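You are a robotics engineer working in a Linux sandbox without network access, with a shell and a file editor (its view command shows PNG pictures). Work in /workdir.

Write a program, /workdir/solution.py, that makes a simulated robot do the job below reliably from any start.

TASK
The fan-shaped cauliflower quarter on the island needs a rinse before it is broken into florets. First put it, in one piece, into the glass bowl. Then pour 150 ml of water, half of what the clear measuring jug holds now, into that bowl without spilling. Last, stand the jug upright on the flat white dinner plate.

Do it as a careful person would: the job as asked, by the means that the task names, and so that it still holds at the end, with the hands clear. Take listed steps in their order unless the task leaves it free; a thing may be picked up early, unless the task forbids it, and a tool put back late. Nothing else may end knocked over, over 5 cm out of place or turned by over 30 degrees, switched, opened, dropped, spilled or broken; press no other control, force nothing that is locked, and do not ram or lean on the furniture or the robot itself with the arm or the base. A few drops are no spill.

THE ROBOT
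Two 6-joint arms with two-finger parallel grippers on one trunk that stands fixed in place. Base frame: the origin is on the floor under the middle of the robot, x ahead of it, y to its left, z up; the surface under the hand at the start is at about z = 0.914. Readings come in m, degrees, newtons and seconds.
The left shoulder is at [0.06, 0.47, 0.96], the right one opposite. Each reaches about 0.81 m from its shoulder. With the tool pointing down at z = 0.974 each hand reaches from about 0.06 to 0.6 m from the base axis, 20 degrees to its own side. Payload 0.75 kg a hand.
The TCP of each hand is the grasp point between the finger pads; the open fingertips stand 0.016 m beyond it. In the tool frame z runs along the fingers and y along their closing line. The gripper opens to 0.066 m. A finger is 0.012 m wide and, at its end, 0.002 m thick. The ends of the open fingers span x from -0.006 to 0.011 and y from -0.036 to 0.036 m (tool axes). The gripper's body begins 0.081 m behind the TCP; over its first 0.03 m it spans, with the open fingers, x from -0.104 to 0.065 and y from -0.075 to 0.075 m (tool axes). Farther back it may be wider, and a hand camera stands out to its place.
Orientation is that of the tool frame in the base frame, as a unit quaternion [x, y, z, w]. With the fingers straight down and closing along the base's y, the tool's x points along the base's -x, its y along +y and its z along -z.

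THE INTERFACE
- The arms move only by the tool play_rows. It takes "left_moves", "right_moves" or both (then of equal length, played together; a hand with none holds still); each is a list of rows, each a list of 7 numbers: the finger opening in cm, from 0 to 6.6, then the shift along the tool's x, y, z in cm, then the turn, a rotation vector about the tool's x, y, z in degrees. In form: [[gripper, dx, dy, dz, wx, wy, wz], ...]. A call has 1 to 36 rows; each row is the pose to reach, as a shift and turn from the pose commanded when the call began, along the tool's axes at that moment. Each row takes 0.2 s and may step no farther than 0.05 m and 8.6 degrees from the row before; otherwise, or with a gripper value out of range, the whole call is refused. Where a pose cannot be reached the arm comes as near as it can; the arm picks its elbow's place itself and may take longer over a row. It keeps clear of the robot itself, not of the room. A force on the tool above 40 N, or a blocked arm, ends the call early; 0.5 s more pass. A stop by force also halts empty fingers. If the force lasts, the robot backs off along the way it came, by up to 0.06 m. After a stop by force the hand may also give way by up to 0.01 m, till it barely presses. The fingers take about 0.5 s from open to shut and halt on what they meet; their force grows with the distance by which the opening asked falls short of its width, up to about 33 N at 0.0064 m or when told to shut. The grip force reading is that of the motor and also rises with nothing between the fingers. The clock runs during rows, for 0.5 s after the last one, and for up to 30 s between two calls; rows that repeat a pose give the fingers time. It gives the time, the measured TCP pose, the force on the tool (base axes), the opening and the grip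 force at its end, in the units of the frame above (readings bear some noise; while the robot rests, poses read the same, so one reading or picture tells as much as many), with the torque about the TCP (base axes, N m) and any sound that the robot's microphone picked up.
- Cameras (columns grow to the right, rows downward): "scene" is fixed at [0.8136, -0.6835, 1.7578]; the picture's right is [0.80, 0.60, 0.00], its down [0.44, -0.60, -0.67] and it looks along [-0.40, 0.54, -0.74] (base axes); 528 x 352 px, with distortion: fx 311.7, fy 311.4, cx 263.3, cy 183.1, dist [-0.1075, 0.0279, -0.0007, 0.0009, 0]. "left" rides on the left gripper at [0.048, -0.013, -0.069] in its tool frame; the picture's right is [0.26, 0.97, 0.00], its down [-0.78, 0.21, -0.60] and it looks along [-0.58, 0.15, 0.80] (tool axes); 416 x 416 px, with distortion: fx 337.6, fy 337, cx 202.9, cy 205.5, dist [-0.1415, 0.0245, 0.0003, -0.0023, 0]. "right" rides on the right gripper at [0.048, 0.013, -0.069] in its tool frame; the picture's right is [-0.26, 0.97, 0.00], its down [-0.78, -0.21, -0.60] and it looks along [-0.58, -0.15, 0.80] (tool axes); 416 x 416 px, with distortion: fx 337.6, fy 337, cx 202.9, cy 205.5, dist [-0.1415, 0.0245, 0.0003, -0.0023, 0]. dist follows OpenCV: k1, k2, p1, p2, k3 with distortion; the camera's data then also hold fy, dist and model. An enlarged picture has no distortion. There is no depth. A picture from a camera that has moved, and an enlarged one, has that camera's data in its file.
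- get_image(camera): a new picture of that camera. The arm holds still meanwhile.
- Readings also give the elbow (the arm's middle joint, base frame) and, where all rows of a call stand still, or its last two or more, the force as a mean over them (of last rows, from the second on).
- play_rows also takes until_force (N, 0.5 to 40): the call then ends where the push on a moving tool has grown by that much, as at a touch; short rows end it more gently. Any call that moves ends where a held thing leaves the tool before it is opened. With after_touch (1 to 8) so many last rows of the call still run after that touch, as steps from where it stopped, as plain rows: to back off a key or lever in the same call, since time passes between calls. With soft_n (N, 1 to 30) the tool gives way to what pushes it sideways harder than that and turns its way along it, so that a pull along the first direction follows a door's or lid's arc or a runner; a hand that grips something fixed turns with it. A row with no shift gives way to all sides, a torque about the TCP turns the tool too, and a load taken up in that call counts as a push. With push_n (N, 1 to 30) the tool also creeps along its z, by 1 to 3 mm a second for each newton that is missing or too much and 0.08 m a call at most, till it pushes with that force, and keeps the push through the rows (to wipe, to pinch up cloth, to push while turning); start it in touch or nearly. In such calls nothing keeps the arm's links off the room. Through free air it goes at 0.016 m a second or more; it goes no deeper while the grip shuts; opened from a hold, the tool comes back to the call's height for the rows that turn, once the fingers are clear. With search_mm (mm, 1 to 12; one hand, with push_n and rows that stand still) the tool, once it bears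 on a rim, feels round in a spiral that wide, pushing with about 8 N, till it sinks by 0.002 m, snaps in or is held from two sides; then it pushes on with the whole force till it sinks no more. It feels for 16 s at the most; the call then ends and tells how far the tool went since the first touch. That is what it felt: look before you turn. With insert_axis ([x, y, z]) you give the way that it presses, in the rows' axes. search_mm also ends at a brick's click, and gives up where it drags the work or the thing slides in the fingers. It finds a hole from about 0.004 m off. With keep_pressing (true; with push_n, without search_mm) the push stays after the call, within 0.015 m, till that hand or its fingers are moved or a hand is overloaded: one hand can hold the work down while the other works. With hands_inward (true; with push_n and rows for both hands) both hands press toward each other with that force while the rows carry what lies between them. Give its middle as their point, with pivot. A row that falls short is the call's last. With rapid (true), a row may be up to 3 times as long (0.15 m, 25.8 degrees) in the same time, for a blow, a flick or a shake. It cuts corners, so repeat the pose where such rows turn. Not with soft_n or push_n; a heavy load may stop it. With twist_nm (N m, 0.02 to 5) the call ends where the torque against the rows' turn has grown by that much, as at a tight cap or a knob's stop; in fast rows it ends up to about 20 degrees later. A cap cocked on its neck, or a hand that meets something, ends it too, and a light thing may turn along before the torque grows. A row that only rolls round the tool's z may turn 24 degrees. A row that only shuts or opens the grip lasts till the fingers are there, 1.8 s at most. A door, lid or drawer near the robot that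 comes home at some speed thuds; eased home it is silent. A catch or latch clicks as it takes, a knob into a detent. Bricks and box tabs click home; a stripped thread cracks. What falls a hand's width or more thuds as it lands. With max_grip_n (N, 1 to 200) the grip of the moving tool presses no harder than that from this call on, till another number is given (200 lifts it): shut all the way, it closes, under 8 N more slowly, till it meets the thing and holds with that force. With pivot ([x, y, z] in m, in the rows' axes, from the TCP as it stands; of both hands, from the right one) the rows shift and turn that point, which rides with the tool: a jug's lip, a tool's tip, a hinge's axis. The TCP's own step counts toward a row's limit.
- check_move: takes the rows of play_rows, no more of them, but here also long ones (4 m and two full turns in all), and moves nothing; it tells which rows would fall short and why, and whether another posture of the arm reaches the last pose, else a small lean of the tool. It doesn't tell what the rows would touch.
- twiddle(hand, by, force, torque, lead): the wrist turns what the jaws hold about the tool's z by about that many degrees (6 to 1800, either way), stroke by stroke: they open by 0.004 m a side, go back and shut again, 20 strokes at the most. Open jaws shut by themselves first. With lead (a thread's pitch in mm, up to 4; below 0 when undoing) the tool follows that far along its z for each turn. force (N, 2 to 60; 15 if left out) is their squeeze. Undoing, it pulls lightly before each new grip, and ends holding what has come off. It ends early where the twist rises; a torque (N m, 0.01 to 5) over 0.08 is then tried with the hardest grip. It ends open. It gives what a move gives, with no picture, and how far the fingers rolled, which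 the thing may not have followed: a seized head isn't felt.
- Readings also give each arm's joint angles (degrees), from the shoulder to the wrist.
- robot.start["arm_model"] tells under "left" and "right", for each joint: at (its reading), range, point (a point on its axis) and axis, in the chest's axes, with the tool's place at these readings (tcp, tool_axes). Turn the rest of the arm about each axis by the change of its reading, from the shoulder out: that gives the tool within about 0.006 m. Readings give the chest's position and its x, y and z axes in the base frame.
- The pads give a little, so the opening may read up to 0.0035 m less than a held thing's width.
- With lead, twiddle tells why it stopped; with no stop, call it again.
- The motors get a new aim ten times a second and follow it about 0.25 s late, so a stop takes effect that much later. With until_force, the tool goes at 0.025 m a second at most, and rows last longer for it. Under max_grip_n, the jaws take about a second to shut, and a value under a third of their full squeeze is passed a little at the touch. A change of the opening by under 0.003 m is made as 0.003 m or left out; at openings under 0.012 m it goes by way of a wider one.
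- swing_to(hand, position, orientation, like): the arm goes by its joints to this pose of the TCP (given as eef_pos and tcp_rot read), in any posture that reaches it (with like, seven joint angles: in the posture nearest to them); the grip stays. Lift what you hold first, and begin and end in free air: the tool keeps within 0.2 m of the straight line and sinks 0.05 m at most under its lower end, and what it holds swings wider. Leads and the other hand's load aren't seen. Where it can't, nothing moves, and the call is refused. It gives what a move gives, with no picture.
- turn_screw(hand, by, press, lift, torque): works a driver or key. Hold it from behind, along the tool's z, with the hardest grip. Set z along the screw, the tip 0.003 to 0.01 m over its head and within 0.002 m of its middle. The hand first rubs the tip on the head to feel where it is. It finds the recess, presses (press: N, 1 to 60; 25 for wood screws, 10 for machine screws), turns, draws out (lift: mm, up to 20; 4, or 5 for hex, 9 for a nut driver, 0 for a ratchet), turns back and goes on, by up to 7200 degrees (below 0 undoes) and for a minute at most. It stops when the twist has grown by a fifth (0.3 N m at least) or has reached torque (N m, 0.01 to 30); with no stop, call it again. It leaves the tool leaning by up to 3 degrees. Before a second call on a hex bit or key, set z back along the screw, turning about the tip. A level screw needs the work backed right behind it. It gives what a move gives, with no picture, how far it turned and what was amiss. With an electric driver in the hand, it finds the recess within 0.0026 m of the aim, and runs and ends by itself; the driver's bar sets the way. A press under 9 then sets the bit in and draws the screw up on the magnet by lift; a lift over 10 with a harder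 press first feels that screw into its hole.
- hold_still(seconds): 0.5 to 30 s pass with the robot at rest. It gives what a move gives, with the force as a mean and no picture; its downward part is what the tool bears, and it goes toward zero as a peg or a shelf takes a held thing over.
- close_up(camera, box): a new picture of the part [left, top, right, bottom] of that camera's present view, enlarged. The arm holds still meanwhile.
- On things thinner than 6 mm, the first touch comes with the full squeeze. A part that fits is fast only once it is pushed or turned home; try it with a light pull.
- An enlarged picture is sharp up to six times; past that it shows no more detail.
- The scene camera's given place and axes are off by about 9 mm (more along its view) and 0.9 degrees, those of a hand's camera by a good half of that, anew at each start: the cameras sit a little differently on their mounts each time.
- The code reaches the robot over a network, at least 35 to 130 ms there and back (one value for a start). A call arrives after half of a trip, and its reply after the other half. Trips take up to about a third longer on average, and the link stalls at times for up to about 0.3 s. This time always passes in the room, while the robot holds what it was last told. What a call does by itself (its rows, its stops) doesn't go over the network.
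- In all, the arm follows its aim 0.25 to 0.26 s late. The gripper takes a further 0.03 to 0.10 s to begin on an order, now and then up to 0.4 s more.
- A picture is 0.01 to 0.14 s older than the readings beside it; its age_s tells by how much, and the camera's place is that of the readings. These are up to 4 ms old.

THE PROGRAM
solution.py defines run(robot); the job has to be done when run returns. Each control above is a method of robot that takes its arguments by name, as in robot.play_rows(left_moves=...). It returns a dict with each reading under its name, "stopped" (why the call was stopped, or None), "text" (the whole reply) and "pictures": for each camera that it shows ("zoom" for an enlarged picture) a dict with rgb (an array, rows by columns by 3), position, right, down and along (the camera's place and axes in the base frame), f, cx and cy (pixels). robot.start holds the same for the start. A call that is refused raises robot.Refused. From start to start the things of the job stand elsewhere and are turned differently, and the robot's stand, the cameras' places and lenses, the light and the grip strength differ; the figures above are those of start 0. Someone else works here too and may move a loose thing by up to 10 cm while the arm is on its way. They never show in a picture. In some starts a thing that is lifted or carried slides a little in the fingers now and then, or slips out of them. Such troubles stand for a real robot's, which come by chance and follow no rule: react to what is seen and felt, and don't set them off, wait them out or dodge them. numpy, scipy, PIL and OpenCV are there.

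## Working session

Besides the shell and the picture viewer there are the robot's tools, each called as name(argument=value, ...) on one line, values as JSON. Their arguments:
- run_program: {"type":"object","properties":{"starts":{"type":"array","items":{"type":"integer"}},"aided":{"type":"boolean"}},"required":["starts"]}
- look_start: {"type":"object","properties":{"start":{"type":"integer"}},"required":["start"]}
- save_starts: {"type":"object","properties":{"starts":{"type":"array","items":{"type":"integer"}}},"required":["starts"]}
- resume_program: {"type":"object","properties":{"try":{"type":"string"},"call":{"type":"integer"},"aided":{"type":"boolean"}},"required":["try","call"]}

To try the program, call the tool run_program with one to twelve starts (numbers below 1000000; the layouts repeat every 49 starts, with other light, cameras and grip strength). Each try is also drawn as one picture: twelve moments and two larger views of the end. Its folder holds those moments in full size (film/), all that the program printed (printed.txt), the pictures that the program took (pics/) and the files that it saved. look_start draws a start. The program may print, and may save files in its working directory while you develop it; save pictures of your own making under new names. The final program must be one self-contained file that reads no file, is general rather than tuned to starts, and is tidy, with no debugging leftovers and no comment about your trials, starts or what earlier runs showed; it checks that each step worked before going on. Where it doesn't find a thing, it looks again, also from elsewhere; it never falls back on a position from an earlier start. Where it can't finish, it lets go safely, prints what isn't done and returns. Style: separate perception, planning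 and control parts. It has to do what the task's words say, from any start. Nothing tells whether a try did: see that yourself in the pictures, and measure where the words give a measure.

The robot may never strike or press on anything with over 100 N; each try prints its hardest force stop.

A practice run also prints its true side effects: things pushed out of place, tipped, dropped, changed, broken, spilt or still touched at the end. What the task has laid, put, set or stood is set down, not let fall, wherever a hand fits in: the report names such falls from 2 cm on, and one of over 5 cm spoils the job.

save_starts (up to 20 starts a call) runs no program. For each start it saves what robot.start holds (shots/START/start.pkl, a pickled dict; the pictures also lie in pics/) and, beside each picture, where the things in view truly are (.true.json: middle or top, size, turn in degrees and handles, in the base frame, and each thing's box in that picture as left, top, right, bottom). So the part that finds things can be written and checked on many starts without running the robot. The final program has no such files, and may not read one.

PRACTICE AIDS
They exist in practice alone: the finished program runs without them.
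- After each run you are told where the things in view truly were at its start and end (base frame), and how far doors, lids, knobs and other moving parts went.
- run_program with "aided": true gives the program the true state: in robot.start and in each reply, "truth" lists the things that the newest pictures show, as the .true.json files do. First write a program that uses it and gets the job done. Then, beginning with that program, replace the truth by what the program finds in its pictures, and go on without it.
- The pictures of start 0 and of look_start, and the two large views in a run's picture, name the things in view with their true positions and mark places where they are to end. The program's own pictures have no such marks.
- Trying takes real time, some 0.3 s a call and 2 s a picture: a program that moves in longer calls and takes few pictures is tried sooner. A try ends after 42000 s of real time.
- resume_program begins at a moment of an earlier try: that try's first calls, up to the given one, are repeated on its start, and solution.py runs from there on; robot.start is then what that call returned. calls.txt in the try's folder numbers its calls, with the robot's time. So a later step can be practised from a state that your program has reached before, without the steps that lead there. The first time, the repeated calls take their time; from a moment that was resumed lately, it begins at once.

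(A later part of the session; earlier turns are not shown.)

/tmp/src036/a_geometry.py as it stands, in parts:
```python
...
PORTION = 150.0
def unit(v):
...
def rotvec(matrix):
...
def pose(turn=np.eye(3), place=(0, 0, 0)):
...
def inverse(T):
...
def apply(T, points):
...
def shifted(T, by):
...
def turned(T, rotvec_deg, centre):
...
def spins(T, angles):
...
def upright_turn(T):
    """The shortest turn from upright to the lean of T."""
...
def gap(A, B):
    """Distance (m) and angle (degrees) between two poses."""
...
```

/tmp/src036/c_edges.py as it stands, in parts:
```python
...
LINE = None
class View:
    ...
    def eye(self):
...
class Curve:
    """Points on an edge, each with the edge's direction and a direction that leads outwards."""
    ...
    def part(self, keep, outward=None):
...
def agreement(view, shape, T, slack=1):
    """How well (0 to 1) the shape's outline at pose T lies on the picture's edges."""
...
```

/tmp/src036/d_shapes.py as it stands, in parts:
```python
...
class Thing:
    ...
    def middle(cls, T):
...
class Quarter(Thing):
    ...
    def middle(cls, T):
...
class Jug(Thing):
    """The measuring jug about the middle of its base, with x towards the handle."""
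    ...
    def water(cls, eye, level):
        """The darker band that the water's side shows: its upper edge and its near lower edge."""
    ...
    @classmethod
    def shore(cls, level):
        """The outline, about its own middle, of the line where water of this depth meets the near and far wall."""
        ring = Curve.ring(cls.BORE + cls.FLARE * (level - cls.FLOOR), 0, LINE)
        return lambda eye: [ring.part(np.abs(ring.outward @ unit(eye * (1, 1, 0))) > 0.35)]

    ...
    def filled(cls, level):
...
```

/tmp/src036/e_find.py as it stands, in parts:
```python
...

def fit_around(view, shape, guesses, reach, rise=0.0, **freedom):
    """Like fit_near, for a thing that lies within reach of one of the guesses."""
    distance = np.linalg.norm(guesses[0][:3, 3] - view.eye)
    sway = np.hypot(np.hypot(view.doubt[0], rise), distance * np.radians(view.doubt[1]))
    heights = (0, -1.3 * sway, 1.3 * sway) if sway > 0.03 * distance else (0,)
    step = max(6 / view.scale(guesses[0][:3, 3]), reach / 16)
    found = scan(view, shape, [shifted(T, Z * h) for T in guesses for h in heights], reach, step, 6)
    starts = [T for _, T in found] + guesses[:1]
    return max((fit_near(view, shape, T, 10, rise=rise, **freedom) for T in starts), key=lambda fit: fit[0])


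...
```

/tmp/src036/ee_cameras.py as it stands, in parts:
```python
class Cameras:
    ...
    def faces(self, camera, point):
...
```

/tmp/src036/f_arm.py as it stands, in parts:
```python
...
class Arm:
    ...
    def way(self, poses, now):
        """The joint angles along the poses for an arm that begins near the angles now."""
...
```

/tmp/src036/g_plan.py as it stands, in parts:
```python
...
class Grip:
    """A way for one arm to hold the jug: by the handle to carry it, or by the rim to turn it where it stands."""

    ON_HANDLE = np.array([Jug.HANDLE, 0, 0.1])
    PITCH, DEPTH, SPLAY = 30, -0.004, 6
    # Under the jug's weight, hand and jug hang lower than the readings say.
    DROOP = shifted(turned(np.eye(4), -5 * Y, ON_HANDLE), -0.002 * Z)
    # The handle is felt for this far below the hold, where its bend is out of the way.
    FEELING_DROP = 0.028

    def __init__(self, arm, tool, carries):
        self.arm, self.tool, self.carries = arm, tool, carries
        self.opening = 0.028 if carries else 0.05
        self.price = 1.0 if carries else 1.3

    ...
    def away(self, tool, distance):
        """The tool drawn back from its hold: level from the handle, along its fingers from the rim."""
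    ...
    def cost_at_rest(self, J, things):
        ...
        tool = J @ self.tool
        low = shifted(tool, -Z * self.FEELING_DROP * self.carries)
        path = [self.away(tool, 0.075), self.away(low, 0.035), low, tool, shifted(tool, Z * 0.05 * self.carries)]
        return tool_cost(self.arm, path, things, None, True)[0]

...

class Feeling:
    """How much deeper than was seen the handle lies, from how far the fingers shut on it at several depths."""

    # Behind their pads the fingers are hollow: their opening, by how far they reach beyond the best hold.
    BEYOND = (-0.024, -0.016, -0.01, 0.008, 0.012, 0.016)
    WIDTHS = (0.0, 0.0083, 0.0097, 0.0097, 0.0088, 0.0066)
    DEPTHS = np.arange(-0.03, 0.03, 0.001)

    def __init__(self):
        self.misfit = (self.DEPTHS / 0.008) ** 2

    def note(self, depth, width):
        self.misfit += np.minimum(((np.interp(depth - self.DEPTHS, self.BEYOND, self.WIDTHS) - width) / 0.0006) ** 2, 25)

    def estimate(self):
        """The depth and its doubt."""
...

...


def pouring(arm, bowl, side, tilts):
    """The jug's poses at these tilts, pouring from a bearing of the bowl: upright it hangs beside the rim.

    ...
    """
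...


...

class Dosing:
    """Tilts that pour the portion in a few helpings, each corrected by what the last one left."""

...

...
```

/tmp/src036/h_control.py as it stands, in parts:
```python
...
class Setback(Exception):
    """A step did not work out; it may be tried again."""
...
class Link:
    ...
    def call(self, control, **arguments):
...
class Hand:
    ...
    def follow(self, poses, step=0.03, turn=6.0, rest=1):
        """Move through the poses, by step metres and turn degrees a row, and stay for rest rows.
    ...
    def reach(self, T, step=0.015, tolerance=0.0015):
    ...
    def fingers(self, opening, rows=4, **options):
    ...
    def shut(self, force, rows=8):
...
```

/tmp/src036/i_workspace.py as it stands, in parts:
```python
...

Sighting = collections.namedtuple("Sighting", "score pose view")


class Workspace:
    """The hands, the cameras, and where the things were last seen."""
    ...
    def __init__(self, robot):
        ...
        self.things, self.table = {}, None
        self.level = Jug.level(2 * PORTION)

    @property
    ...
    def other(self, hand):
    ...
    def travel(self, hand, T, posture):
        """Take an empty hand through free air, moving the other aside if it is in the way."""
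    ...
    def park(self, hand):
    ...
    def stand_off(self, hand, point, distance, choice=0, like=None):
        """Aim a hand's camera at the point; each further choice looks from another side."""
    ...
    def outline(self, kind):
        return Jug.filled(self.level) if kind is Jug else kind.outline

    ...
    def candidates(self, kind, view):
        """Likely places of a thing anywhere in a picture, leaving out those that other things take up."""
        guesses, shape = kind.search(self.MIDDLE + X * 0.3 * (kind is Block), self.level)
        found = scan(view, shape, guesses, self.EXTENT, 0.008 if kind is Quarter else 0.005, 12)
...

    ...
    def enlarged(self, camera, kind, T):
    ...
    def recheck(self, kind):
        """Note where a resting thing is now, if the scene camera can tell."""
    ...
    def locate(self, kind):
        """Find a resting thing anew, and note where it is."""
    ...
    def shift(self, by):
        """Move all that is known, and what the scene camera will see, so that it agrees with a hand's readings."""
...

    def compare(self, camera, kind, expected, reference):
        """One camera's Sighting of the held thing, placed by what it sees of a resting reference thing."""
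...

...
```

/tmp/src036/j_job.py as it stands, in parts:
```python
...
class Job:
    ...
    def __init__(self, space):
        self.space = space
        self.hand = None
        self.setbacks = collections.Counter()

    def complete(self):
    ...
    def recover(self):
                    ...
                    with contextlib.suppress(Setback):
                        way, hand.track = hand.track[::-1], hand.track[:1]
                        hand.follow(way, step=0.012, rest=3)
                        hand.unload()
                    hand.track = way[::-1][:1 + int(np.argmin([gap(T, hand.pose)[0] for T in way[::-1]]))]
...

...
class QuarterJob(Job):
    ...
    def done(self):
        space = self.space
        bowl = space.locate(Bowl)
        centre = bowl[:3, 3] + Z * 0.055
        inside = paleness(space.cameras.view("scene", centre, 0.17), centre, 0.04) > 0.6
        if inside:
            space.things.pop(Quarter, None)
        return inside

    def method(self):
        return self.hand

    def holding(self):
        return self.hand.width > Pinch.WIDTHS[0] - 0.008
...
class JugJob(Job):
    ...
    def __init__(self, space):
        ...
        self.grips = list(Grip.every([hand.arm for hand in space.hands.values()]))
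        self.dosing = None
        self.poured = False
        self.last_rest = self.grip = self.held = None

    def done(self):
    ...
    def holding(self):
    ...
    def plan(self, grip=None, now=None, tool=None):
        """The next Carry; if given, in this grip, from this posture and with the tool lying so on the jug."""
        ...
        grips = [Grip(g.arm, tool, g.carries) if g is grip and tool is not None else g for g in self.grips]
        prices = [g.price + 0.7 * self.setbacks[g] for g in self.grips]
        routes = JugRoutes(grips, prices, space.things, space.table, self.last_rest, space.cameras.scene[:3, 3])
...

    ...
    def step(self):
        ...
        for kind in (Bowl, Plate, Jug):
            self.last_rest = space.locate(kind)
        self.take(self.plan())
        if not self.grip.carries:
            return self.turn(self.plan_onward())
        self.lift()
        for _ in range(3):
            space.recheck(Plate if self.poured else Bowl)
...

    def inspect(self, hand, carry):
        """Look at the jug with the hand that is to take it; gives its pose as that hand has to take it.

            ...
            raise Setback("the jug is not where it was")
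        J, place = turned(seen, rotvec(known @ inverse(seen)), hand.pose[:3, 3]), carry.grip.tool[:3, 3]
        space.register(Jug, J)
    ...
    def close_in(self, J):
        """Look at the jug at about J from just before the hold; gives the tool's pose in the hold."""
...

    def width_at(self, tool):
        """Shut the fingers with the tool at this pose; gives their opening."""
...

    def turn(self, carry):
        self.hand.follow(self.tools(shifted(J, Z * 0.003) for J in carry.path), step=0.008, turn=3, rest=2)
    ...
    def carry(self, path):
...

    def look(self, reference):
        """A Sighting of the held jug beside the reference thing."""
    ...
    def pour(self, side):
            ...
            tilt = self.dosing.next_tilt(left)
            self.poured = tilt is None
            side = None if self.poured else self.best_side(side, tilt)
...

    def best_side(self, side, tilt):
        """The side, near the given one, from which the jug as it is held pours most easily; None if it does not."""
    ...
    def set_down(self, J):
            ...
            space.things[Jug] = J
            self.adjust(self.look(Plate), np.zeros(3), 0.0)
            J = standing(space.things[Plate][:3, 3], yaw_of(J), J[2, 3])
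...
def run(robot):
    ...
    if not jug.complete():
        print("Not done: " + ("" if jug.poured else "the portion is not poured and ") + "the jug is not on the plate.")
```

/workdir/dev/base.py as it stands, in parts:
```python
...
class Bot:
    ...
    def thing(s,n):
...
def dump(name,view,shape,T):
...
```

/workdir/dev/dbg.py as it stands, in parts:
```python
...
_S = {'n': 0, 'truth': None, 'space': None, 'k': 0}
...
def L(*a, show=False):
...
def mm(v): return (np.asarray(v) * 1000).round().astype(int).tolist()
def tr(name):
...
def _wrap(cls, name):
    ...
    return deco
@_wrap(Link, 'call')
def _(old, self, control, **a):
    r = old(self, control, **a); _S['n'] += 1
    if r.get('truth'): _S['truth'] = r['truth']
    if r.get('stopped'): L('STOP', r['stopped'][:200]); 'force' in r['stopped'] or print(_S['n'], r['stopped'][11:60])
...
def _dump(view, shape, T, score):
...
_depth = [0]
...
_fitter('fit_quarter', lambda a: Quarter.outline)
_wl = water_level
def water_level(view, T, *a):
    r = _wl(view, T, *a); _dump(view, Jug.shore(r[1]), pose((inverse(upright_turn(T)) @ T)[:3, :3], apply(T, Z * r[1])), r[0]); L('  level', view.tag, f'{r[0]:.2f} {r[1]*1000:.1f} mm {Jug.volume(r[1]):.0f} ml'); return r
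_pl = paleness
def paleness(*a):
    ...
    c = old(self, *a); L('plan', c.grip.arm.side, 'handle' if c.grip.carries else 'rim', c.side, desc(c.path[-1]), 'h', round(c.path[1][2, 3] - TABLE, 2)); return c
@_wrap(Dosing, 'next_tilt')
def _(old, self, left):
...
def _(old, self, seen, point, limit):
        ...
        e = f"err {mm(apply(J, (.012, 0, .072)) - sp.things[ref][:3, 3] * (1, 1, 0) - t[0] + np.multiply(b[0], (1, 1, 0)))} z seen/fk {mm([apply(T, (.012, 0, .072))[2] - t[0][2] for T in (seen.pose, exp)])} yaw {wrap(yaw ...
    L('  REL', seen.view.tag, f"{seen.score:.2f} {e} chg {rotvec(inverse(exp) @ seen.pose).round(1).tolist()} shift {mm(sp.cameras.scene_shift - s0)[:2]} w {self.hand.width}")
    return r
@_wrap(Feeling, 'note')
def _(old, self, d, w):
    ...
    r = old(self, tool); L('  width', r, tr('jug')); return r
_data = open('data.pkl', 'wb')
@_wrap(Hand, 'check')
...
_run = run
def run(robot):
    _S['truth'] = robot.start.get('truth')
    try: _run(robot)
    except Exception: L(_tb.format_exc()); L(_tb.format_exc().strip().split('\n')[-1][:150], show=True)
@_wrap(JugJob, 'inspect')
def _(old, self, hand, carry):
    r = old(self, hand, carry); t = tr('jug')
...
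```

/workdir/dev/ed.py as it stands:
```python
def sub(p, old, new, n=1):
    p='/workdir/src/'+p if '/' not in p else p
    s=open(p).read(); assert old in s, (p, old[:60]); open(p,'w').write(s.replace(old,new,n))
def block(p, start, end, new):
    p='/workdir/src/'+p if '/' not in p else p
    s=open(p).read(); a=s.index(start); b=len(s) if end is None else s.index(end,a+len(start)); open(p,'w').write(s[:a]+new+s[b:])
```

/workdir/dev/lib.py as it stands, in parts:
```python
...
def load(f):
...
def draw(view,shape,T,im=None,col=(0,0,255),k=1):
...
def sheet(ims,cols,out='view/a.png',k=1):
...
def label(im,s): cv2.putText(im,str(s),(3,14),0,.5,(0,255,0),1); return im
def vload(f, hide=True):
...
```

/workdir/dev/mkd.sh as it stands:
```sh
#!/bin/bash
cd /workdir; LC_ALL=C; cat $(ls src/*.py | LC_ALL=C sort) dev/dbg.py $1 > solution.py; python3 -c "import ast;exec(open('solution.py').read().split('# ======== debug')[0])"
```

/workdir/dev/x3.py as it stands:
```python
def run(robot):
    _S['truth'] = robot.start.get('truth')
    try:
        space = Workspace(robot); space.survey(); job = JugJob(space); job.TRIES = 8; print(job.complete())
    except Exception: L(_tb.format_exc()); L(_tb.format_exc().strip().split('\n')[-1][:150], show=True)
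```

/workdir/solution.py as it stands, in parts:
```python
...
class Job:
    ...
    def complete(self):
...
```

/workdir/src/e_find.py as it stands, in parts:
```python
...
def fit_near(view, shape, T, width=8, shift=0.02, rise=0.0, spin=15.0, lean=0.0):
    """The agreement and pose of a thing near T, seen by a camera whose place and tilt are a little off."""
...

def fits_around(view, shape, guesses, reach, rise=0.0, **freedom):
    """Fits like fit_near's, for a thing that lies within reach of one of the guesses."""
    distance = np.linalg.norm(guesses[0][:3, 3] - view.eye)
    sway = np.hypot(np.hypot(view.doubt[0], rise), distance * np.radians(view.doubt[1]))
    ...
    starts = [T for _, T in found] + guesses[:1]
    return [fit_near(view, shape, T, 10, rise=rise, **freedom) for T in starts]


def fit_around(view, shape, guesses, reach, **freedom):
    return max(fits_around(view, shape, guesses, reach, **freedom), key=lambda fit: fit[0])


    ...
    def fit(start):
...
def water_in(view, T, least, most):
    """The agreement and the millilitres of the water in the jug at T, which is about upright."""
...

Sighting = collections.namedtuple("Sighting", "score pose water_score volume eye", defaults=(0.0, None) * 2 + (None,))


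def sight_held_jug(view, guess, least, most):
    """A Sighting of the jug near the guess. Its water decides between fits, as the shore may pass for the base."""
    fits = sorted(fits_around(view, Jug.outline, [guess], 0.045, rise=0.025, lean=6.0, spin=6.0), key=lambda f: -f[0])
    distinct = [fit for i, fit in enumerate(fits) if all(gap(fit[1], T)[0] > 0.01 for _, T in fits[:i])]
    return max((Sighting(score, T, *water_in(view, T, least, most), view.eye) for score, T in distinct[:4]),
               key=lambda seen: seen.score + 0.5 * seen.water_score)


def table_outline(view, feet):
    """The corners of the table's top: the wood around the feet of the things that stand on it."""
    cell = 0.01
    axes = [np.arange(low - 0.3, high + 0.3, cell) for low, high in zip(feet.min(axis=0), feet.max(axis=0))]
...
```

```bash
cd /workdir; cat > /tmp/e.py <<'E'
exec(open('dev/ed.py').read())
sub('i_workspace.py','''Sighting = collections.namedtuple("Sighting", "score pose view")


''','')
sub('e_find.py','''Sighting = collections.namedtuple("Sighting", "score pose water_score volume eye", defaults=(0.0, None) * 2 + (None,))
''','''Sighting = collections.namedtuple("Sighting", "score pose water_score volume eye")
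UNSEEN = Sighting(0.0, None, 0.0, None, None)
''')
sub('i_workspace.py','''        self.level = Jug.level(2 * PORTION)
''','''        self.water = Water()
''')
sub('i_workspace.py','Jug.filled(self.level)','Jug.filled(self.water.level)')
sub('i_workspace.py','(kind is Block), self.level)','(kind is Block), self.water.level)')
block('i_workspace.py','    def compare(',None,'''    def gauge(self):
        """Note how much water the standing jug holds, if the scene camera can tell."""
        known = self.things[Jug]
        view = self.enlarged("scene", Jug, known)
        score, volume = water_in(view, fit_around(view, self.outline(Jug), [known], 0.02)[1], *self.water.bounds())
        if score > self.SURE:
            self.water.note(volume)

    def compare(self, camera, expected, reference):
        """One camera's Sighting of the held jug, placed by what it sees of a resting reference thing."""
        known = self.things[reference]
        if not all(self.cameras.faces(camera, p) for p in (Jug.middle(expected), reference.middle(known))):
            return UNSEEN
        score, base = fit_around(self.enlarged(camera, reference, known), reference.outline, [known], 0.05)
        if score < self.ENOUGH:
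            return UNSEEN
        view = self.enlarged(camera, Jug, expected)
        view.pose = pose(place=known[:3, 3]) @ inverse(upright_turn(base)) @ pose(place=-base[:3, 3]) @ view.pose
        view.doubt = (0.0, 0.3)
        seen = sight_held_jug(view, expected, *self.water.bounds())
        return seen._replace(score=min(score + 0.1, seen.score))

    def relate(self, expected, reference, with_water):
        """A Sighting of the held jug among the resting things: from the scene camera, or else from the other hand."""
        def clarity(seen):
            return min(seen.score, seen.water_score - 0.1) if with_water else seen.score

        self.recheck(reference)
        best, observer = self.compare("scene", expected, reference), self.other(self.holder)
        for choice in range(2):
            if clarity(best) < self.ENOUGH + 0.1:
                with contextlib.suppress(Setback):
                    self.stand_off(observer, Jug.middle(expected), 0.42, choice)
                    best = max(best, self.compare(observer.side, expected, reference), key=clarity)
        if clarity(best) < self.ENOUGH:
            raise Setback("the jug is not to be seen well in the hand")
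        return best
''')
# planning
block('g_plan.py','    ON_HANDLE = np.array','    def __init__(self, arm, tool, carries)','''    # Low on the handle's straight bar: a jug that slides keeps its lean until the fingers come to the bend.
    ON_HANDLE = np.array([Jug.HANDLE, 0, 0.066])
    ROOM_TO_SLIDE = 0.025
    PITCH, DEPTH, SPLAY = 30, -0.004, 3
    # Under the jug's weight, hand and jug hang lower than the readings say.
    DROOP = shifted(turned(np.eye(4), -4 * Y, ON_HANDLE), -0.002 * Z)

''')
sub('g_plan.py','''        low = shifted(tool, -Z * self.FEELING_DROP * self.carries)
        path = [self.away(tool, 0.075), self.away(low, 0.035), low, tool, shifted(tool, Z * 0.05 * self.carries)]
''','''        path = [self.away(tool, 0.075), self.away(tool, 0.035), tool, shifted(tool, Z * 0.05 * self.carries)]
''')
block('g_plan.py','class Feeling:','def pouring','''class Feeling:
    """Behind their pads the fingers are hollow, so how far they shut on the handle tells when they reach too far."""

    ON_PADS = 0.00915
    WIDTHS = (0.0055, 0.0066, 0.0085, ON_PADS)
    BEYOND_PADS_MIDDLE = (0.02, 0.016, 0.0125, 0.0095)
    FIRST_DEPTH, STEP, OPENING = 0.004, 0.006, 0.018

    @classmethod
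    def deeper(cls, width):
        """Where to shut next: a step on while the pads are on the handle, and from behind them back to their middle."""
        return cls.STEP if width > cls.ON_PADS else -np.interp(width, cls.WIDTHS, cls.BEYOND_PADS_MIDDLE)


''')
block('g_plan.py','class Dosing:',None,'''class Water:
    """What is known of the water in the jug, and the tilts that pour the portion in a few helpings."""

    # The jug keeps this many millilitres at this tilt, and so many fewer for each further degree.
    KEEPS, AT_TILT, PER_DEGREE = 220.0, 64.0, 16.0
    TOLERANCE = 6.0

    def __init__(self):
        self.left, self.at_first = 2 * PORTION, []
        self.begun, self.tilt = False, None

    @property
    def level(self):
        return Jug.level(self.left)

    @property
    def goal(self):
        return np.median(self.at_first) - PORTION

    @property
    def poured(self):
        return self.begun and self.left - self.goal < self.TOLERANCE

    def bounds(self):
        """The least and the most millilitres that may be left."""
        return 70.0 if self.begun else self.left - 60, self.left + 60

    def note(self, left):
        self.left = left
        if not self.begun:
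            self.at_first.append(left)

    def start_over(self):
        """Forget the last tilt, as the jug is held in another way."""
        self.tilt = None

    def next_tilt(self):
        """The tilt for the next helping: at first well short of the goal, then most of the remaining way."""
        excess = self.left - self.goal
        if self.tilt is None:
            self.tilt = self.AT_TILT + (self.KEEPS - self.goal - 55) / self.PER_DEGREE
        else:
            self.tilt += max(min(excess - 2, 0.6 * excess + 8), 7) / self.PER_DEGREE
        self.begun = True
        return self.tilt
''')
# job
f='j_job.py'
sub(f,'''                        way, hand.track = hand.track[::-1], hand.track[:1]
                        hand.follow(way, step=0.012, rest=3)
''','''                        way, hand.track = hand.track[::-1], hand.track[:1]
                        hand.follow([shifted(T, Z * self.slid) for T in way], step=0.012, rest=3)
''')
sub(f,'''        self.hand = None
        self.setbacks = collections.Counter()
''','''        self.hand, self.slid = None, 0.0
        self.setbacks = collections.Counter()
''')
sub(f,'''        self.dosing = None
        self.poured = False
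        self.last_rest = self.grip = self.held = None
''','''        self.water, self.holds = space.water, 0
        self.last_rest = self.grip = self.held = None
''')
s=open('src/'+f).read().replace('self.poured = tilt is None','XX').replace('self.poured','self.water.poured').replace('jug.poured','space.water.poured'); open('src/'+f,'w').write(s)
sub(f,'prices = [g.price + 0.7 * self.setbacks[g] for g in self.grips]','prices = [g.price + 0.7 * self.setbacks[g] + 0.3 * self.holds for g in self.grips]')
sub(f,'''            self.last_rest = space.locate(kind)
        self.take(self.plan())
''','''            self.last_rest = space.locate(kind)
        for _ in range(0 if self.water.poured else 2):
            space.gauge()
        self.take(self.plan())
        self.holds += 1
''')
block(f,'''        space = self.space
        known = space.things[Jug]
        space.stand_off''','        J, place = turned','''        space = self.space
        known = space.things[Jug]
        for choice, enough in enumerate(space.ENOUGH + np.array([0.1, 0.06, 0.03])):
            space.stand_off(hand, apply(known, (0.045, 0, 0.08)), 0.27, choice, carry.posture)
            view = space.cameras.view(hand.side)
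            score, seen = fit_around(view, space.outline(Jug), spins(known, (0, -4, 4)), 0.05, spin=0.7)
            if score > enough:
                break
            space.recheck(Jug)
            if choice == 2 or gap(known, space.things[Jug])[0] > 0.02:
                raise Setback("the jug is not where it was")
''')
block(f,'    def width_at(','    def turn(','''    def shut_at(self, tool, opening, force):
        """Take the fingers, this far open, to a pose and shut them; gives their opening."""
        hand = self.hand
        hand.fingers(opening, 3)
        hand.reach(tool, 0.008)
        hand.shut(force)
        return hand.width

    def take_handle(self, tool):
        """Feel for where the handle leaves the fingers' pads, and hold it in their middle."""
        depth, opening, felt_end = Feeling.FIRST_DEPTH, self.grip.opening, False
        for _ in range(6):
            width = self.shut_at(self.grip.away(tool, -depth), opening, 200.0)
            if not 0.003 < width < 0.014:
                raise Setback("the fingers missed the handle")
            if felt_end and width > Feeling.ON_PADS:
                return
            felt_end |= width <= Feeling.ON_PADS
            depth, opening = depth + Feeling.deeper(width), Feeling.OPENING
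        raise Setback("the fingers do not hold the handle well")

    def take(self, carry):
        space, grip = self.space, carry.grip
        hand = space.hands[grip.arm.side]
        space.park(space.other(hand))
        J = self.inspect(hand, carry)
        self.last_rest = space.things[Jug]
        ready = grip.away(J @ grip.tool, 0.085)
        space.travel(hand, ready, hand.arm.way([ready], self.plan(grip, carry.posture).posture)[0])
        self.hand, self.grip, self.slid = hand, grip, 0.0
        tool = self.close_in(J)
        hand.opening = grip.opening
        hand.reach(grip.away(tool, 0.035))
        if grip.carries:
            self.take_handle(tool)
        elif not 0.002 < self.shut_at(tool, grip.opening, 15.0) < 0.015:
            raise Setback("the fingers missed the jug's rim")
        self.shift((hand.goal - self.last_rest @ grip.tool)[:3, 3])
        self.held = inverse(self.last_rest) @ hand.goal

''')
block(f,'    def look(','    def best_side(','''    def look(self, reference, with_water):
        """A Sighting of the held jug beside the reference thing."""
        if not self.holding():
            raise Setback("the jug slipped out")
        return self.space.relate(self.hand.pose @ inverse(self.held), reference, with_water)

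    def adjust(self, seen, point, with_sag):
        """Make the readings agree with how far the jug is seen to have slid and sagged, and where this point of it is.

        The edges that show of its clear wall lie a little inside, so it seems farther away than it is.
        """
        tool, hold = self.hand.pose, self.held[:3, 3]
        ray = Jug.middle(seen.pose) - seen.eye
        J = shifted(seen.pose, -0.016 * ray)
        J = shifted(J, 0.25 * ray * (tool[2, 3] - apply(J, hold)[2]) / ray[2])
        slide, sag = tool[2, 3] - apply(J, hold)[2], rotvec(self.held @ inverse(tool) @ J)[1]
        self.held = shifted(turned(self.held, -sag * with_sag * Y, hold), Z * slide)
        self.slid += slide
        self.shift(apply(tool @ inverse(self.held), point) - apply(J, point))

    def measure(self):
        """Note the water in the held jug from two looks that agree; gives the last Sighting."""
        volumes = []
        for _ in range(5):
            self.space.link.call("hold_still", seconds=1)
            seen = self.look(Bowl, True)
            volumes.append(seen.volume)
            if len(volumes) > 1 and abs(volumes[-1] - volumes[-2]) < 8:
                self.water.note(np.mean(volumes[-2:]))
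                return seen
        raise Setback("the water's level is not to be seen")

    def pour(self, side):
        """Pour in helpings until the portion is out, or until the jug has to be brought to another side."""
        self.water.start_over()
        for helping in range(10):
            self.adjust(self.measure(), Jug.LIP, helping == 0)
            if self.water.poured:
                break
            if self.slid > Grip.ROOM_TO_SLIDE:
                raise Setback("the jug has slid in the fingers and needs a new hold")
            tilt = self.water.next_tilt()
            side = self.best_side(side, tilt)
            if side is None:
                break
            self.tilt(side, tilt)
        self.space.park(self.space.other(self.hand))

''')
sub(f,'self.adjust(self.look(Plate), np.zeros(3), 0.0)','self.adjust(self.look(Plate, False), np.zeros(3), True)')
E
python3 /tmp/e.py; python3 /tmp/a.py
```

```text
50 0.68/305->0.67,0.85/305 d0 | 0.67/289->0.67,0.80/289 d0 | 0.69/195->0.69,0.88/195 d0 | 0.70/155->0.70,0.90/155 d0 0.5s
51 0.78/305->0.79,0.88/305 d0 | 0.78/212->0.78,0.89/213 d0 | 0.80/161->0.80,0.86/161 d0 0.5s
52 0.69/308->0.69,0.81/308 d0 | 0.70/245->0.70,0.75/246 d0 | 0.71/179->0.70,0.78/178 d1 | 0.69/154->0.69,0.76/154 d0 0.5s
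53 0.70/310->0.70,0.82/310 d0 | 0.63/246->0.62,0.85/247 d2 | 0.65/195->0.64,0.83/195 d1 | 0.65/137->0.65,0.86/136 d2 0.5s
54 0.71/276->0.72,0.86/289 d7 | 0.71/278->0.71,0.84/278 d0 | 0.75/210->0.75,0.65/210 d0 | 0.77/183->0.76,0.83/182 d0 0.5s
55 0.67/313->0.67,0.86/315 d1 | 0.75/267->0.75,0.85/267 d0 | 0.69/171->0.71,0.82/168 d1 0.5s
56 0.72/299->0.72,0.83/299 d0 | 0.72/251->0.72,0.84/252 d0 | 0.73/175->0.73,0.79/175 d0 | 0.74/147->0.74,0.79/147 d0 0.5s
57 0.65/314->0.65,0.91/314 d0 0.4s
58  0.0s
59 0.64/307->0.65,0.72/306 d1 | 0.67/251->0.67,0.76/251 d0 | 0.65/252->0.65,0.77/251 d0 | 0.69/170->0.70,0.79/170 d0 0.5s
60 0.54/18->0.54,0.18/297 d4 | 0.55/20->0.51,0.00/234 d52 0.4s
63 0.74/308->0.74,0.79/308 d0 0.4s
```

```bash
cd /workdir; cat > /tmp/b.py <<'E'
exec(open('dev/lib.py').read())
run='runs/036_start60'; t='195s'
v=vload(f'{run}/v{t}.pkl'); _,known,(s,base)=pickle.load(open(f'{run}/f{int(t[:-1])-1:03d}s_1.pkl','rb')); _,g,(s0,T0)=pickle.load(open(f'{run}/f{t}_1.pkl','rb'))
v.pose=pose(place=known[:3,3])@inverse(upright_turn(base))@pose(place=-base[:3,3])@v.pose; v.doubt=(0,.3)
ims=[label(draw(v,Jug.outline,g)[:,70:-70].copy(),'guess')]
def wet(level):
    ring=Curve.ring(Jug.BORE+Jug.FLARE*(level-Jug.FLOOR),level,LINE)
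    return lambda eye: Jug.outline(eye)+[ring.part(np.abs(ring.outward@unit(eye*(1,1,0)))>.35)]
for shape in (Jug.outline,wet(.04)):
    F=sorted(fits_around(v,shape,[g],.045,rise=.025,lean=6.,spin=6.),key=lambda f:-f[0])
    for sc,T in F: print(f'{sc:.2f} {agreement(v,Jug.outline,T):.2f}',((T-g)[:3,3]*1000).round(),rotvec(inverse(g)@T).round(),np.round(water_in(v,T,240,360),2))
    ims.append(draw(v,shape,F[0][1])[:,70:-70].copy())
ims.append(v.rgb[:,70:-70,::-1].copy())
sheet(ims,4,k=.9)
E
python3 /tmp/b.py
```

```text
0.54 0.54 [  9.  18. -15.] [-3.  9. 16.] [  0.18 297.28]
0.52 0.52 [ 32.  44. -57.] [-2. 11. 12.] [  0.   224.24]
0.52 0.52 [ 32.  44. -57.] [-2. 11. 12.] [  0.   224.72]
0.52 0.52 [ 32.  44. -57.] [-2. 11. 12.] [  0.  224.6]
0.38 0.38 [ 27.  34. -41.] [ 2.  6. 10.] [  0.12 306.88]
0.35 0.35 [ -5. -50.  13.] [ 9. -3. 11.] [  0.   228.44]
0.31 0.31 [35. 55. -2.] [ 2. -3. -3.] [  0.   378.85]
0.73 0.69 [ -8.   1. -19.] [-3. -0.  5.] [  0.89 306.41]
0.67 0.62 [ -8.   2. -19.] [-3.  0. 17.] [  0.88 306.65]
0.67 0.62 [ -8.   2. -20.] [-3.  0. 17.] [  0.88 307.09]
0.40 0.43 [ 15.  22. -46.] [-1.  4. 15.] [  0.   215.29]
0.31 0.33 [  0. -37. -17.] [11. -6. 12.] [  0.21 334.41]
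0.29 0.30 [23. 22. 25.] [ 1. 12.  9.] [  0.32 334.01]
0.27 0.28 [38. 47.  9.] [-0. -3. -0.] [  0.   230.27]
```

```bash
cd /workdir; cat > /tmp/e.py <<'E'
exec(open('dev/ed.py').read())
sub('e_find.py','''def fits_around(view, shape, guesses, reach, rise=0.0, **freedom):
    """Fits like fit_near's, for a thing that lies within reach of one of the guesses."""
''','''def fit_around(view, shape, guesses, reach, rise=0.0, **freedom):
    """Like fit_near, for a thing that lies within reach of one of the guesses."""
''')
sub('e_find.py','''    return [fit_near(view, shape, T, 10, rise=rise, **freedom) for T in starts]


def fit_around(view, shape, guesses, reach, **freedom):
    return max(fits_around(view, shape, guesses, reach, **freedom), key=lambda fit: fit[0])
''','''    return max((fit_near(view, shape, T, 10, rise=rise, **freedom) for T in starts), key=lambda fit: fit[0])
''')
block('e_find.py','def sight_held_jug','def table_outline','''def sight_held_jug(view, guess, least, most):
    """A Sighting of the jug near the guess. It is sought with water in it, as the shore may pass for the base."""
    freedom, sightings = dict(rise=0.025, lean=6.0, spin=6.0), []
    for volume in np.arange(most - 60, least + 20, -55):
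        rough = fit_around(view, Jug.with_shore(Jug.level(volume)), [guess], 0.045, **freedom)[1]
        score, T = fit_near(view, Jug.outline, rough, 4, **freedom)
        sightings.append(Sighting(score, T, *water_in(view, T, least, most), view.eye))
    return max(sightings, key=lambda seen: seen.score + 0.5 * seen.water_score)


''')
block('d_shapes.py','    def shore(cls, level):','    @classmethod\n    def filled','''    def shore(cls, level, middle=0.0):
        """The outline of the line, with its middle this high, where water of this depth meets the near and far wall."""
        ring = Curve.ring(cls.BORE + cls.FLARE * (level - cls.FLOOR), middle, LINE)
        return lambda eye: [ring.part(np.abs(ring.outward @ unit(eye * (1, 1, 0))) > 0.35)]

    @classmethod
    def with_shore(cls, level):
        shore = cls.shore(level, level)
        return lambda eye: cls.outline(eye) + shore(eye)

''')
E
python3 /tmp/e.py; python3 /tmp/a.py
```

```text
50 0.68/305->0.68,0.84/307 d3 | 0.67/289->0.66,0.80/289 d1 | 0.69/195->0.69,0.88/195 d1 | 0.70/155->0.70,0.90/156 d2 1.2s
51 0.78/305->0.79,0.88/305 d1 | 0.78/212->0.78,0.88/213 d0 | 0.80/161->0.80,0.86/161 d0 1.2s
52 0.69/308->0.68,0.82/307 d0 | 0.70/245->0.69,0.73/245 d1 | 0.71/179->0.70,0.78/178 d0 | 0.69/154->0.68,0.76/153 d1 1.3s
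53 0.70/310->0.70,0.84/310 d2 | 0.63/246->0.69,0.84/247 d1 | 0.65/195->0.65,0.83/196 d2 | 0.65/137->0.65,0.86/137 d0 1.3s
54 0.71/276->0.79,0.84/290 d5 | 0.71/278->0.78,0.83/290 d6 | 0.75/210->0.75,0.65/210 d0 | 0.77/183->0.78,0.83/180 d3 1.3s
55 0.67/313->0.66,0.86/314 d2 | 0.75/267->0.76,0.85/268 d0 | 0.69/171->0.71,0.83/175 d2 1.2s
56 0.72/299->0.72,0.83/299 d0 | 0.72/251->0.72,0.84/252 d0 | 0.73/175->0.73,0.79/175 d0 | 0.74/147->0.74,0.79/147 d0 1.3s
57 0.65/314->0.65,0.91/314 d0 0.4s
58  0.0s
59 0.64/307->0.68,0.71/308 d6 | 0.67/251->0.67,0.78/252 d1 | 0.65/252->0.67,0.78/246 d3 | 0.69/170->0.68,0.79/169 d0 1.3s
60 0.54/18->0.71,0.85/314 d24 | 0.55/20->0.71,0.86/313 d26 0.4s
63 0.74/308->0.76,0.79/309 d1 0.4s
```

```bash
cd /workdir; cat > /tmp/e.py <<'E'
exec(open('dev/ed.py').read())
d='dev/dbg.py'
block(d,'_wl = water_level','_pl = paleness','''_shj = sight_held_jug
def sight_held_jug(view, g, *a):
    _depth[0] += 1
    try: r = _shj(view, g, *a)
    finally: _depth[0] -= 1
    _dump(view, Jug.with_shore(Jug.level(r.volume)), r.pose, r.score); _pk.dump(('held', g, (r.score, r.pose), view.pose, a), open(f'f{view.tag}_{view.row}.pkl', 'wb')); L('  level', view.tag, f'{r.score:.2f} {r.water_score:.2f} {r.volume:.0f} ml'); return r
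@_wrap(Water, 'note')
def _(old, self, left):
    old(self, left); L(f'  water {left:.0f} goal {self.goal:.0f}'); _S.setdefault('ml', []).append(('' if _S['space'].holder else 't') + f'{left:.0f}')
''')
block(d,"@_wrap(Dosing, 'next_tilt')","@_wrap(Link, 'call')\ndef _(old, self, control, **a):\n    r = old(self, control, **a)\n    if control == 'hold_still'","""@_wrap(Water, 'next_tilt')
def _(old, self):
    r = old(self); L(f'left {self.left:.0f} goal {self.goal:.0f} next {r:.1f}'); return r
""")
sub(d,'''f"{seen.score:.2f} {e} chg''','''f"{seen.score:.2f} slid {self.slid*1000:.0f} {e} chg''')
sub(d,"L('  REL', seen.view.tag, ","L('  REL', ")
block(d,"@_wrap(Feeling, 'note')","_data = open","""@_wrap(JugJob, 'shut_at')
def _(old, self, tool, *a):
    r = old(self, tool, *a); L('  width', r, 'at', mm(self.hand.pose[:3, 3]), tr('jug')); return r
""")
sub(d,'''    try: _run(robot)
    except Exception: L(_tb.format_exc()); L(_tb.format_exc().strip().split('\\n')[-1][:150], show=True)
''','''    try: _run(robot); _end()
    except Exception: L(_tb.format_exc()); L(_tb.format_exc().strip().split('\\n')[-1][:150], show=True)
def _end():
    sp = _S['space']; sp.locate(Jug); sp.gauge(); print('ml', *_S.get('ml', []), f'goal {sp.water.goal:.0f}')
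''')
sub('dev/x3.py','job.TRIES = 8; print(job.complete())','print(job.complete()); _end()')
E
python3 /tmp/e.py; dev/mkd.sh dev/x3.py; python3 -m pyflakes solution.py 2>/dev/null | grep -v redefinition | head; (python3 dev/t_routes.py 0 > /tmp/r0.txt &) ; python3 dev/t_routes.py 1; sleep 20; echo; cat /tmp/r0.txt
```

```text
0 4.5 rrim-58 rrim-148 lP-135(111) l-178(124) r180(238) 1s | 1 5.7 lrim141 r-150(105) lP-135(163) l-150(163) r-165(123) 1s | 2 6.1 rrim-24 r-120(110) lP-135(63) l-135(110) r-165(132) 1s | 3 4.0 rrim-154 lP-150(92) l180(123) r180(318) 1s | 4 3.8 rP-45(84) r-45(129) 1s | 5 4.0 rrim107 rP165(64) r180(125) 1s | 6 3.8 r180(127) lP180(105) l180(125) r180(232) 1s | 7 3.8 rrim-157 lP-150(112) l180(123) r180(318) 1s | 8 5.6 rrim128 r-165(124) lP-135(115) l-165(138) r-165(131) 1s | 9 4.9 r-150(146) lP-135(104) l-150(104) r-165(167) 1s | 10 7.0 rrim-39 r-120(77) lP-135(75) l180(159) r180(143) 1s | 11 2.6 rP165(65) r150(143) 1s | 12 6.4 rrim-35 r-120(145) rP165(55) r165(99) 1s | 13 4.1 rrim-142 lP-135(117) l-135(134) r-165(116) 1s | 14 6.5 rrim-147 lP-135(64) l180(114) r180(122) 1s | 15 3.6 r180(118) lP180(116) l180(162) r180(201) 1s | 16 6.6 rrim-52 rP-45(47) r-45(112) 1s | 17 5.8 lrim-83 lrim-128 lP-120(130) l-165(148) r-165(141) 1s | 18 6.0 r-115(102) rrim-145 lP-135(99) l-165(158) r180(117) 1s | 19 4.7 rrim119 r179(140) lP180(114) l179(114) r180(224) 1s | 20 3.8 rrim159 rP165^(75) r165(162) 1s | 21 4.6 r-120(83) lP180(77) l180(153) r180(207) 1s | 22 3.6 r180(190) lP180(116) l180(162) r180(201) 1s | 23 3.4 rP-60(64) r-60(151) 1s | 24 2.8 lP-120(93) l180(98) r180(112) 1s | 25 4.1 lP75^(97) l90^(97) rrim135 r105(127) 1s | 26 4.2 rrim90 rP165(55) r105(99) 1s | 27 4.6 rrim120 r180(116) lP-135(106) l180(124) r180(169) 1s | 28 4.6 r-165(217) lP-150(86) l-165(86)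 r165(217) 1s | 29 3.5 rP165(55) r165(99) 1s | 30 3.4 r180(130) lP-165(114) l180(166) r180(137) 1s | 31 5.8 rrim-53 rrim-143 lP-135(99) l-150(137) r-165(194) 1s | 32 7.4 lrim-26 r-116(80) lP-135(57) l-176(165) r180(153) 1s | 33 4.4 lrim-109 lP-135(96) l180(224) r180(191) 1s | 34 7.2 rrim-34 r-120(92) lP180(82) l-150(132) r-165(182) 1s | 35 5.1 r-135(90) lP-135(90) l-150(130) r165(196) 1s | 36 3.2 lP-135(69) l-165(243) r-165(122) 1s | 37 3.9 r-165(131) lP-135(115) l-165(138) r-165(131) 1s | 38 5.2 lrim-48 lrim-123 lP-165(114) l177(204) r180(132) 1s | 39 4.1 rrim-135 lP180(120) l180(198) r180(224) 1s | 40 4.0 r180(264) lP-150(148) l180(176) r180(264) 1s | 41 13.6 rrim120 r-165(56) lP-135(115) l-165(137) r180(118) 1s | 42 4.7 rrim101 r-165(124) lP180(116) l-165(171) r180(148) 1s | 43 6.0 r-165(70) lP-135(104) l-165(104) r-165(151) 1s | 44 3.8 rrim-163 lP180(96) l180(241) r180(184) 1s | 45 5.3 rrim-26 r-120(80) lP180(82) l180(158) r180(207) 1s | 46 4.7 lrim-135 lP-135(110) l-165(175) r-165(146) 1s | 47 4.1 r177(136) lP-135(105) l177(105) r180(136) 1s | 48 6.4 lrim-42 r-120(62) lP-120(84) l-165(105) r180(139) 1s | 
```

run_program(starts=[55,57,58,60,63,50], aided=true)

```text
start 55: the program ran to its end; ended at 336 s after 216 calls; force stops 0; side effects: none; picture: runs/047_start55/film.png
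truly, at the start (base frame, m): cored cauliflower quarter middle [0.556, 0.331, 0.976], turned -90.0 degrees; glass bowl middle [0.509, 0.165, 0.961], turned -90.0 degrees; measuring jug middle [0.508, -0.071, 0.986], turned -170.0 degrees; dinner plate middle [0.46, -0.32, 0.926], turned -90.0 degrees; cauliflower leaf middle [0.519, 0.285, 0.943], turned -90.0 degrees; cauliflower floret middle [0.537, 0.297, 0.954], turned -90.0 degrees; cauliflower floret middle [0.519, 0.316, 0.943], turned -90.0 degrees; cauliflower floret middle [0.515, 0.356, 0.947], turned -90.0 degrees; cauliflower floret middle [0.53, 0.381, 0.968], turned -90.0 degrees; cauliflower floret middle [0.585, 0.313, 0.968], turned -90.0 degrees; cauliflower floret middle [0.575, 0.329, 0.942], turned -90.0 degrees; cauliflower floret middle [0.56, 0.366, 0.947], turned -90.0 degrees
truly, at the end (base frame, m): cored cauliflower quarter middle [0.556, 0.331, 0.976], turned -90.0 degrees; glass bowl middle [0.509, 0.165, 0.961], turned -90.0 degrees; measuring jug middle [0.45, -0.314, 0.993], turned -179.0 degrees; dinner plate middle [0.46, -0.32, 0.926], turned -90.0 degrees; cauliflower floret middle [0.537, 0.297, 0.954], turned -90.0 degrees; cauliflower floret middle [0.519, 0.316, 0.943], turned -90.0 degrees; cauliflower floret middle [0.515, 0.356, 0.947], turned -90.0 degrees; cauliflower floret middle [0.53, 0.381, 0.968], turned -90.0 degrees; cauliflower floret middle [0.585, 0.313, 0.968], turned -90.0 degrees; cauliflower floret middle [0.575, 0.329, 0.942], turned -90.0 degrees; cauliflower floret middle [0.56, 0.366, 0.947], turned -90.0 degrees
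True
ml t300 t300 t294 t293 283 302 199 160 136 t138 goal 144

start 57: the program ran to its end; ended at 442 s after 278 calls; force stops 0; side effects: none; picture: runs/047_start57/film.png
truly, at the start (base frame, m): cored cauliflower quarter middle [0.606, 0.331, 0.976], turned -90.0 degrees; glass bowl middle [0.559, 0.165, 0.961], turned -90.0 degrees; measuring jug middle [0.501, -0.061, 0.986], turned 98.0 degrees; dinner plate middle [0.51, -0.32, 0.926], turned -90.0 degrees; cauliflower floret middle [0.58, 0.381, 0.968], turned -90.0 degrees; cauliflower floret middle [0.565, 0.356, 0.947], turned -90.0 degrees; cauliflower floret middle [0.569, 0.316, 0.943], turned -90.0 degrees; cauliflower leaf middle [0.569, 0.285, 0.943], turned -90.0 degrees; cauliflower floret middle [0.587, 0.297, 0.954], turned -90.0 degrees; cauliflower floret middle [0.635, 0.313, 0.968], turned -90.0 degrees
truly, at the end (base frame, m): cored cauliflower quarter middle [0.606, 0.331, 0.976], turned -90.0 degrees; glass bowl middle [0.559, 0.165, 0.961], turned -90.0 degrees; measuring jug middle [0.495, -0.316, 0.993], turned 175.0 degrees; dinner plate middle [0.513, -0.323, 0.926], turned -91.0 degrees; cauliflower floret middle [0.58, 0.381, 0.968], turned -90.0 degrees; cauliflower floret middle [0.565, 0.356, 0.947], turned -90.0 degrees; cauliflower floret middle [0.569, 0.316, 0.943], turned -90.0 degrees; cauliflower leaf middle [0.569, 0.285, 0.943], turned -90.0 degrees; cauliflower floret middle [0.587, 0.297, 0.954], turned -90.0 degrees; cauliflower floret middle [0.635, 0.313, 0.968], turned -90.0 degrees
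224 row 13 (right hand): the held thing left the tool
Setback: stopped in row 13 (right hand): the held thing left the tool; the commanded pose is now the measured one.
True
ml t302 t303 t303 t303 t304 t305 308 233 177 125 t146 goal 153

start 58: the program ran to its end; ended at 314 s after 211 calls; force stops 0; side effects: none; picture: runs/047_start58/film.png
truly, at the start (base frame, m): cored cauliflower quarter middle [0.556, 0.331, 0.976], turned -90.0 degrees; glass bowl middle [0.464, 0.129, 0.961], turned 102.0 degrees; measuring jug middle [0.504, -0.098, 0.986], turned -172.0 degrees; dinner plate middle [0.424, -0.335, 0.926], turned 93.0 degrees; cauliflower floret middle [0.53, 0.381, 0.968], turned -90.0 degrees; cauliflower floret middle [0.515, 0.356, 0.947], turned -90.0 degrees; cauliflower floret middle [0.519, 0.316, 0.943], turned -90.0 degrees; cauliflower floret middle [0.56, 0.366, 0.947], turned -90.0 degrees; cauliflower floret middle [0.537, 0.297, 0.954], turned -90.0 degrees; cauliflower floret middle [0.575, 0.329, 0.942], turned -90.0 degrees; cauliflower floret middle [0.585, 0.313, 0.968], turned -90.0 degrees
truly, at the end (base frame, m): cored cauliflower quarter middle [0.556, 0.331, 0.976], turned -90.0 degrees; glass bowl middle [0.464, 0.129, 0.961], turned 102.0 degrees; measuring jug middle [0.409, -0.333, 0.993], turned -169.0 degrees; dinner plate middle [0.424, -0.335, 0.926], turned 93.0 degrees; cauliflower floret middle [0.53, 0.381, 0.968], turned -90.0 degrees; cauliflower floret middle [0.515, 0.356, 0.947], turned -90.0 degrees; cauliflower floret middle [0.519, 0.316, 0.943], turned -90.0 degrees; cauliflower floret middle [0.56, 0.366, 0.947], turned -90.0 degrees; cauliflower floret middle [0.537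, 0.297, 0.954], turned -90.0 degrees; cauliflower floret middle [0.575, 0.329, 0.942], turned -90.0 degrees; cauliflower floret middle [0.585, 0.313, 0.968], turned -90.0 degrees; cauliflower crumb middle [0.615, -0.34, 0.916], turned -90.0 degrees
True
ml t303 t304 t295 t288 316 293 215 153 t162 goal 153

start 60: the program ran to its end; ended at 596 s after 388 calls; force stops 0; side effects: none; picture: runs/047_start60/film.png
truly, at the start (base frame, m): cored cauliflower quarter middle [0.506, 0.231, 0.976], turned -90.0 degrees; glass bowl middle [0.459, 0.065, 0.961], turned -90.0 degrees; measuring jug middle [0.355, -0.164, 0.986], turned 86.0 degrees; dinner plate middle [0.382, -0.465, 0.926], turned -89.0 degrees; cauliflower floret middle [0.48, 0.281, 0.968], turned -90.0 degrees; cauliflower floret middle [0.465, 0.256, 0.947], turned -90.0 degrees; cauliflower floret middle [0.469, 0.216, 0.943], turned -90.0 degrees; cauliflower floret middle [0.487, 0.197, 0.954], turned -90.0 degrees; cauliflower floret middle [0.535, 0.213, 0.968], turned -90.0 degrees
truly, at the end (base frame, m): cored cauliflower quarter middle [0.506, 0.231, 0.976], turned -90.0 degrees; glass bowl middle [0.459, 0.065, 0.961], turned -90.0 degrees; measuring jug middle [0.39, -0.477, 0.993], turned -54.0 degrees; dinner plate middle [0.382, -0.465, 0.926], turned -89.0 degrees; cauliflower floret middle [0.48, 0.281, 0.968], turned -90.0 degrees; cauliflower floret middle [0.465, 0.256, 0.947], turned -90.0 degrees; cauliflower crumb middle [0.565, -0.44, 0.916], turned -90.0 degrees; cauliflower floret middle [0.469, 0.216, 0.943], turned -90.0 degrees; cauliflower floret middle [0.487, 0.197, 0.954], turned -90.0 degrees; cauliflower floret middle [0.535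, 0.213, 0.968], turned -90.0 degrees; cauliflower crumb middle [0.605, -0.645, 0.918], turned -90.0 degrees; cauliflower crumb middle [0.704, -0.377, 0.994], turned -90.0 degrees
Setback: the fingers do not hold the handle well.
Setback: the fingers do not hold the handle well.
Setback: the fingers do not hold the handle well.
Setback: the fingers do not hold the handle well.
Setback: the left camera has no clear view.
Setback: the left camera has no clear view.
Setback: the left camera has no clear view.
Setback: the left camera has no clear view.
Setback: the left camera has no clear view.
False
[388] <run_path>.Setback: the left camera has no clear view

start 63: the program ran to its end; ended at 411 s after 263 calls; force stops 0; side effects: none; picture: runs/047_start63/film.png
truly, at the start (base frame, m): cored cauliflower quarter middle [0.606, 0.331, 0.976], turned -90.0 degrees; glass bowl middle [0.652, 0.155, 0.961], turned 0.0 degrees; measuring jug middle [0.474, -0.071, 0.986], turned -87.0 degrees; dinner plate middle [0.51, -0.32, 0.926], turned -90.0 degrees; cauliflower floret middle [0.58, 0.381, 0.968], turned -90.0 degrees; cauliflower floret middle [0.565, 0.356, 0.947], turned -90.0 degrees; cauliflower floret middle [0.569, 0.316, 0.943], turned -90.0 degrees; cauliflower floret middle [0.587, 0.297, 0.954], turned -90.0 degrees; cauliflower floret middle [0.635, 0.313, 0.968], turned -90.0 degrees
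truly, at the end (base frame, m): cored cauliflower quarter middle [0.606, 0.331, 0.976], turned -90.0 degrees; glass bowl middle [0.652, 0.155, 0.961], turned 0.0 degrees; measuring jug middle [0.492, -0.319, 0.993], turned -180.0 degrees; dinner plate middle [0.51, -0.32, 0.926], turned -90.0 degrees; cauliflower floret middle [0.58, 0.381, 0.968], turned -90.0 degrees; cauliflower floret middle [0.565, 0.356, 0.947], turned -90.0 degrees; cauliflower floret middle [0.569, 0.316, 0.943], turned -90.0 degrees; cauliflower floret middle [0.587, 0.297, 0.954], turned -90.0 degrees; cauliflower floret middle [0.635, 0.313, 0.968], turned -90.0 degrees
77 row 30 (left hand): the held thing left the tool;
Setback: stopped in row 30 (left hand): the held thing left the tool; the commanded pose is now the measured one.
True
ml t302 t302 t302 t302 309 t237 t235 t237 t238 t240 t241 236 223 144 t138 goal 152

start 50: the program ran to its end; ended at 418 s after 289 calls; force stops 0; side effects: none; picture: runs/047_start50/film.png
truly, at the start (base frame, m): cored cauliflower quarter middle [0.556, 0.431, 0.976], turned -90.0 degrees; glass bowl middle [0.401, 0.256, 0.961], turned -180.0 degrees; measuring jug middle [0.437, 0.038, 0.986], turned 81.0 degrees; dinner plate middle [0.424, -0.236, 0.926], turned -85.0 degrees; cauliflower leaf middle [0.519, 0.385, 0.943], turned -90.0 degrees; cauliflower floret middle [0.537, 0.397, 0.954], turned -90.0 degrees; cauliflower floret middle [0.519, 0.416, 0.943], turned -90.0 degrees; cauliflower floret middle [0.515, 0.456, 0.947], turned -90.0 degrees; cauliflower floret middle [0.53, 0.481, 0.968], turned -90.0 degrees; cauliflower floret middle [0.585, 0.413, 0.968], turned -90.0 degrees
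truly, at the end (base frame, m): cored cauliflower quarter middle [0.556, 0.431, 0.976], turned -90.0 degrees; glass bowl middle [0.401, 0.256, 0.961], turned -180.0 degrees; measuring jug middle [0.407, -0.24, 0.993], turned -163.0 degrees; dinner plate middle [0.424, -0.236, 0.926], turned -85.0 degrees; cauliflower floret middle [0.537, 0.397, 0.954], turned -90.0 degrees; cauliflower floret middle [0.519, 0.416, 0.943], turned -90.0 degrees; cauliflower floret middle [0.515, 0.456, 0.947], turned -90.0 degrees; cauliflower floret middle [0.53, 0.481, 0.968], turned -90.0 degrees; cauliflower floret middle [0.585, 0.413, 0.968], turned -90.0 degrees
Setback: no way was found to move the jug.
True
ml t308 t309 t309 t308 t310 t311 t311 t311 t310 t310 309 239 184 160 t167 goal 160
```

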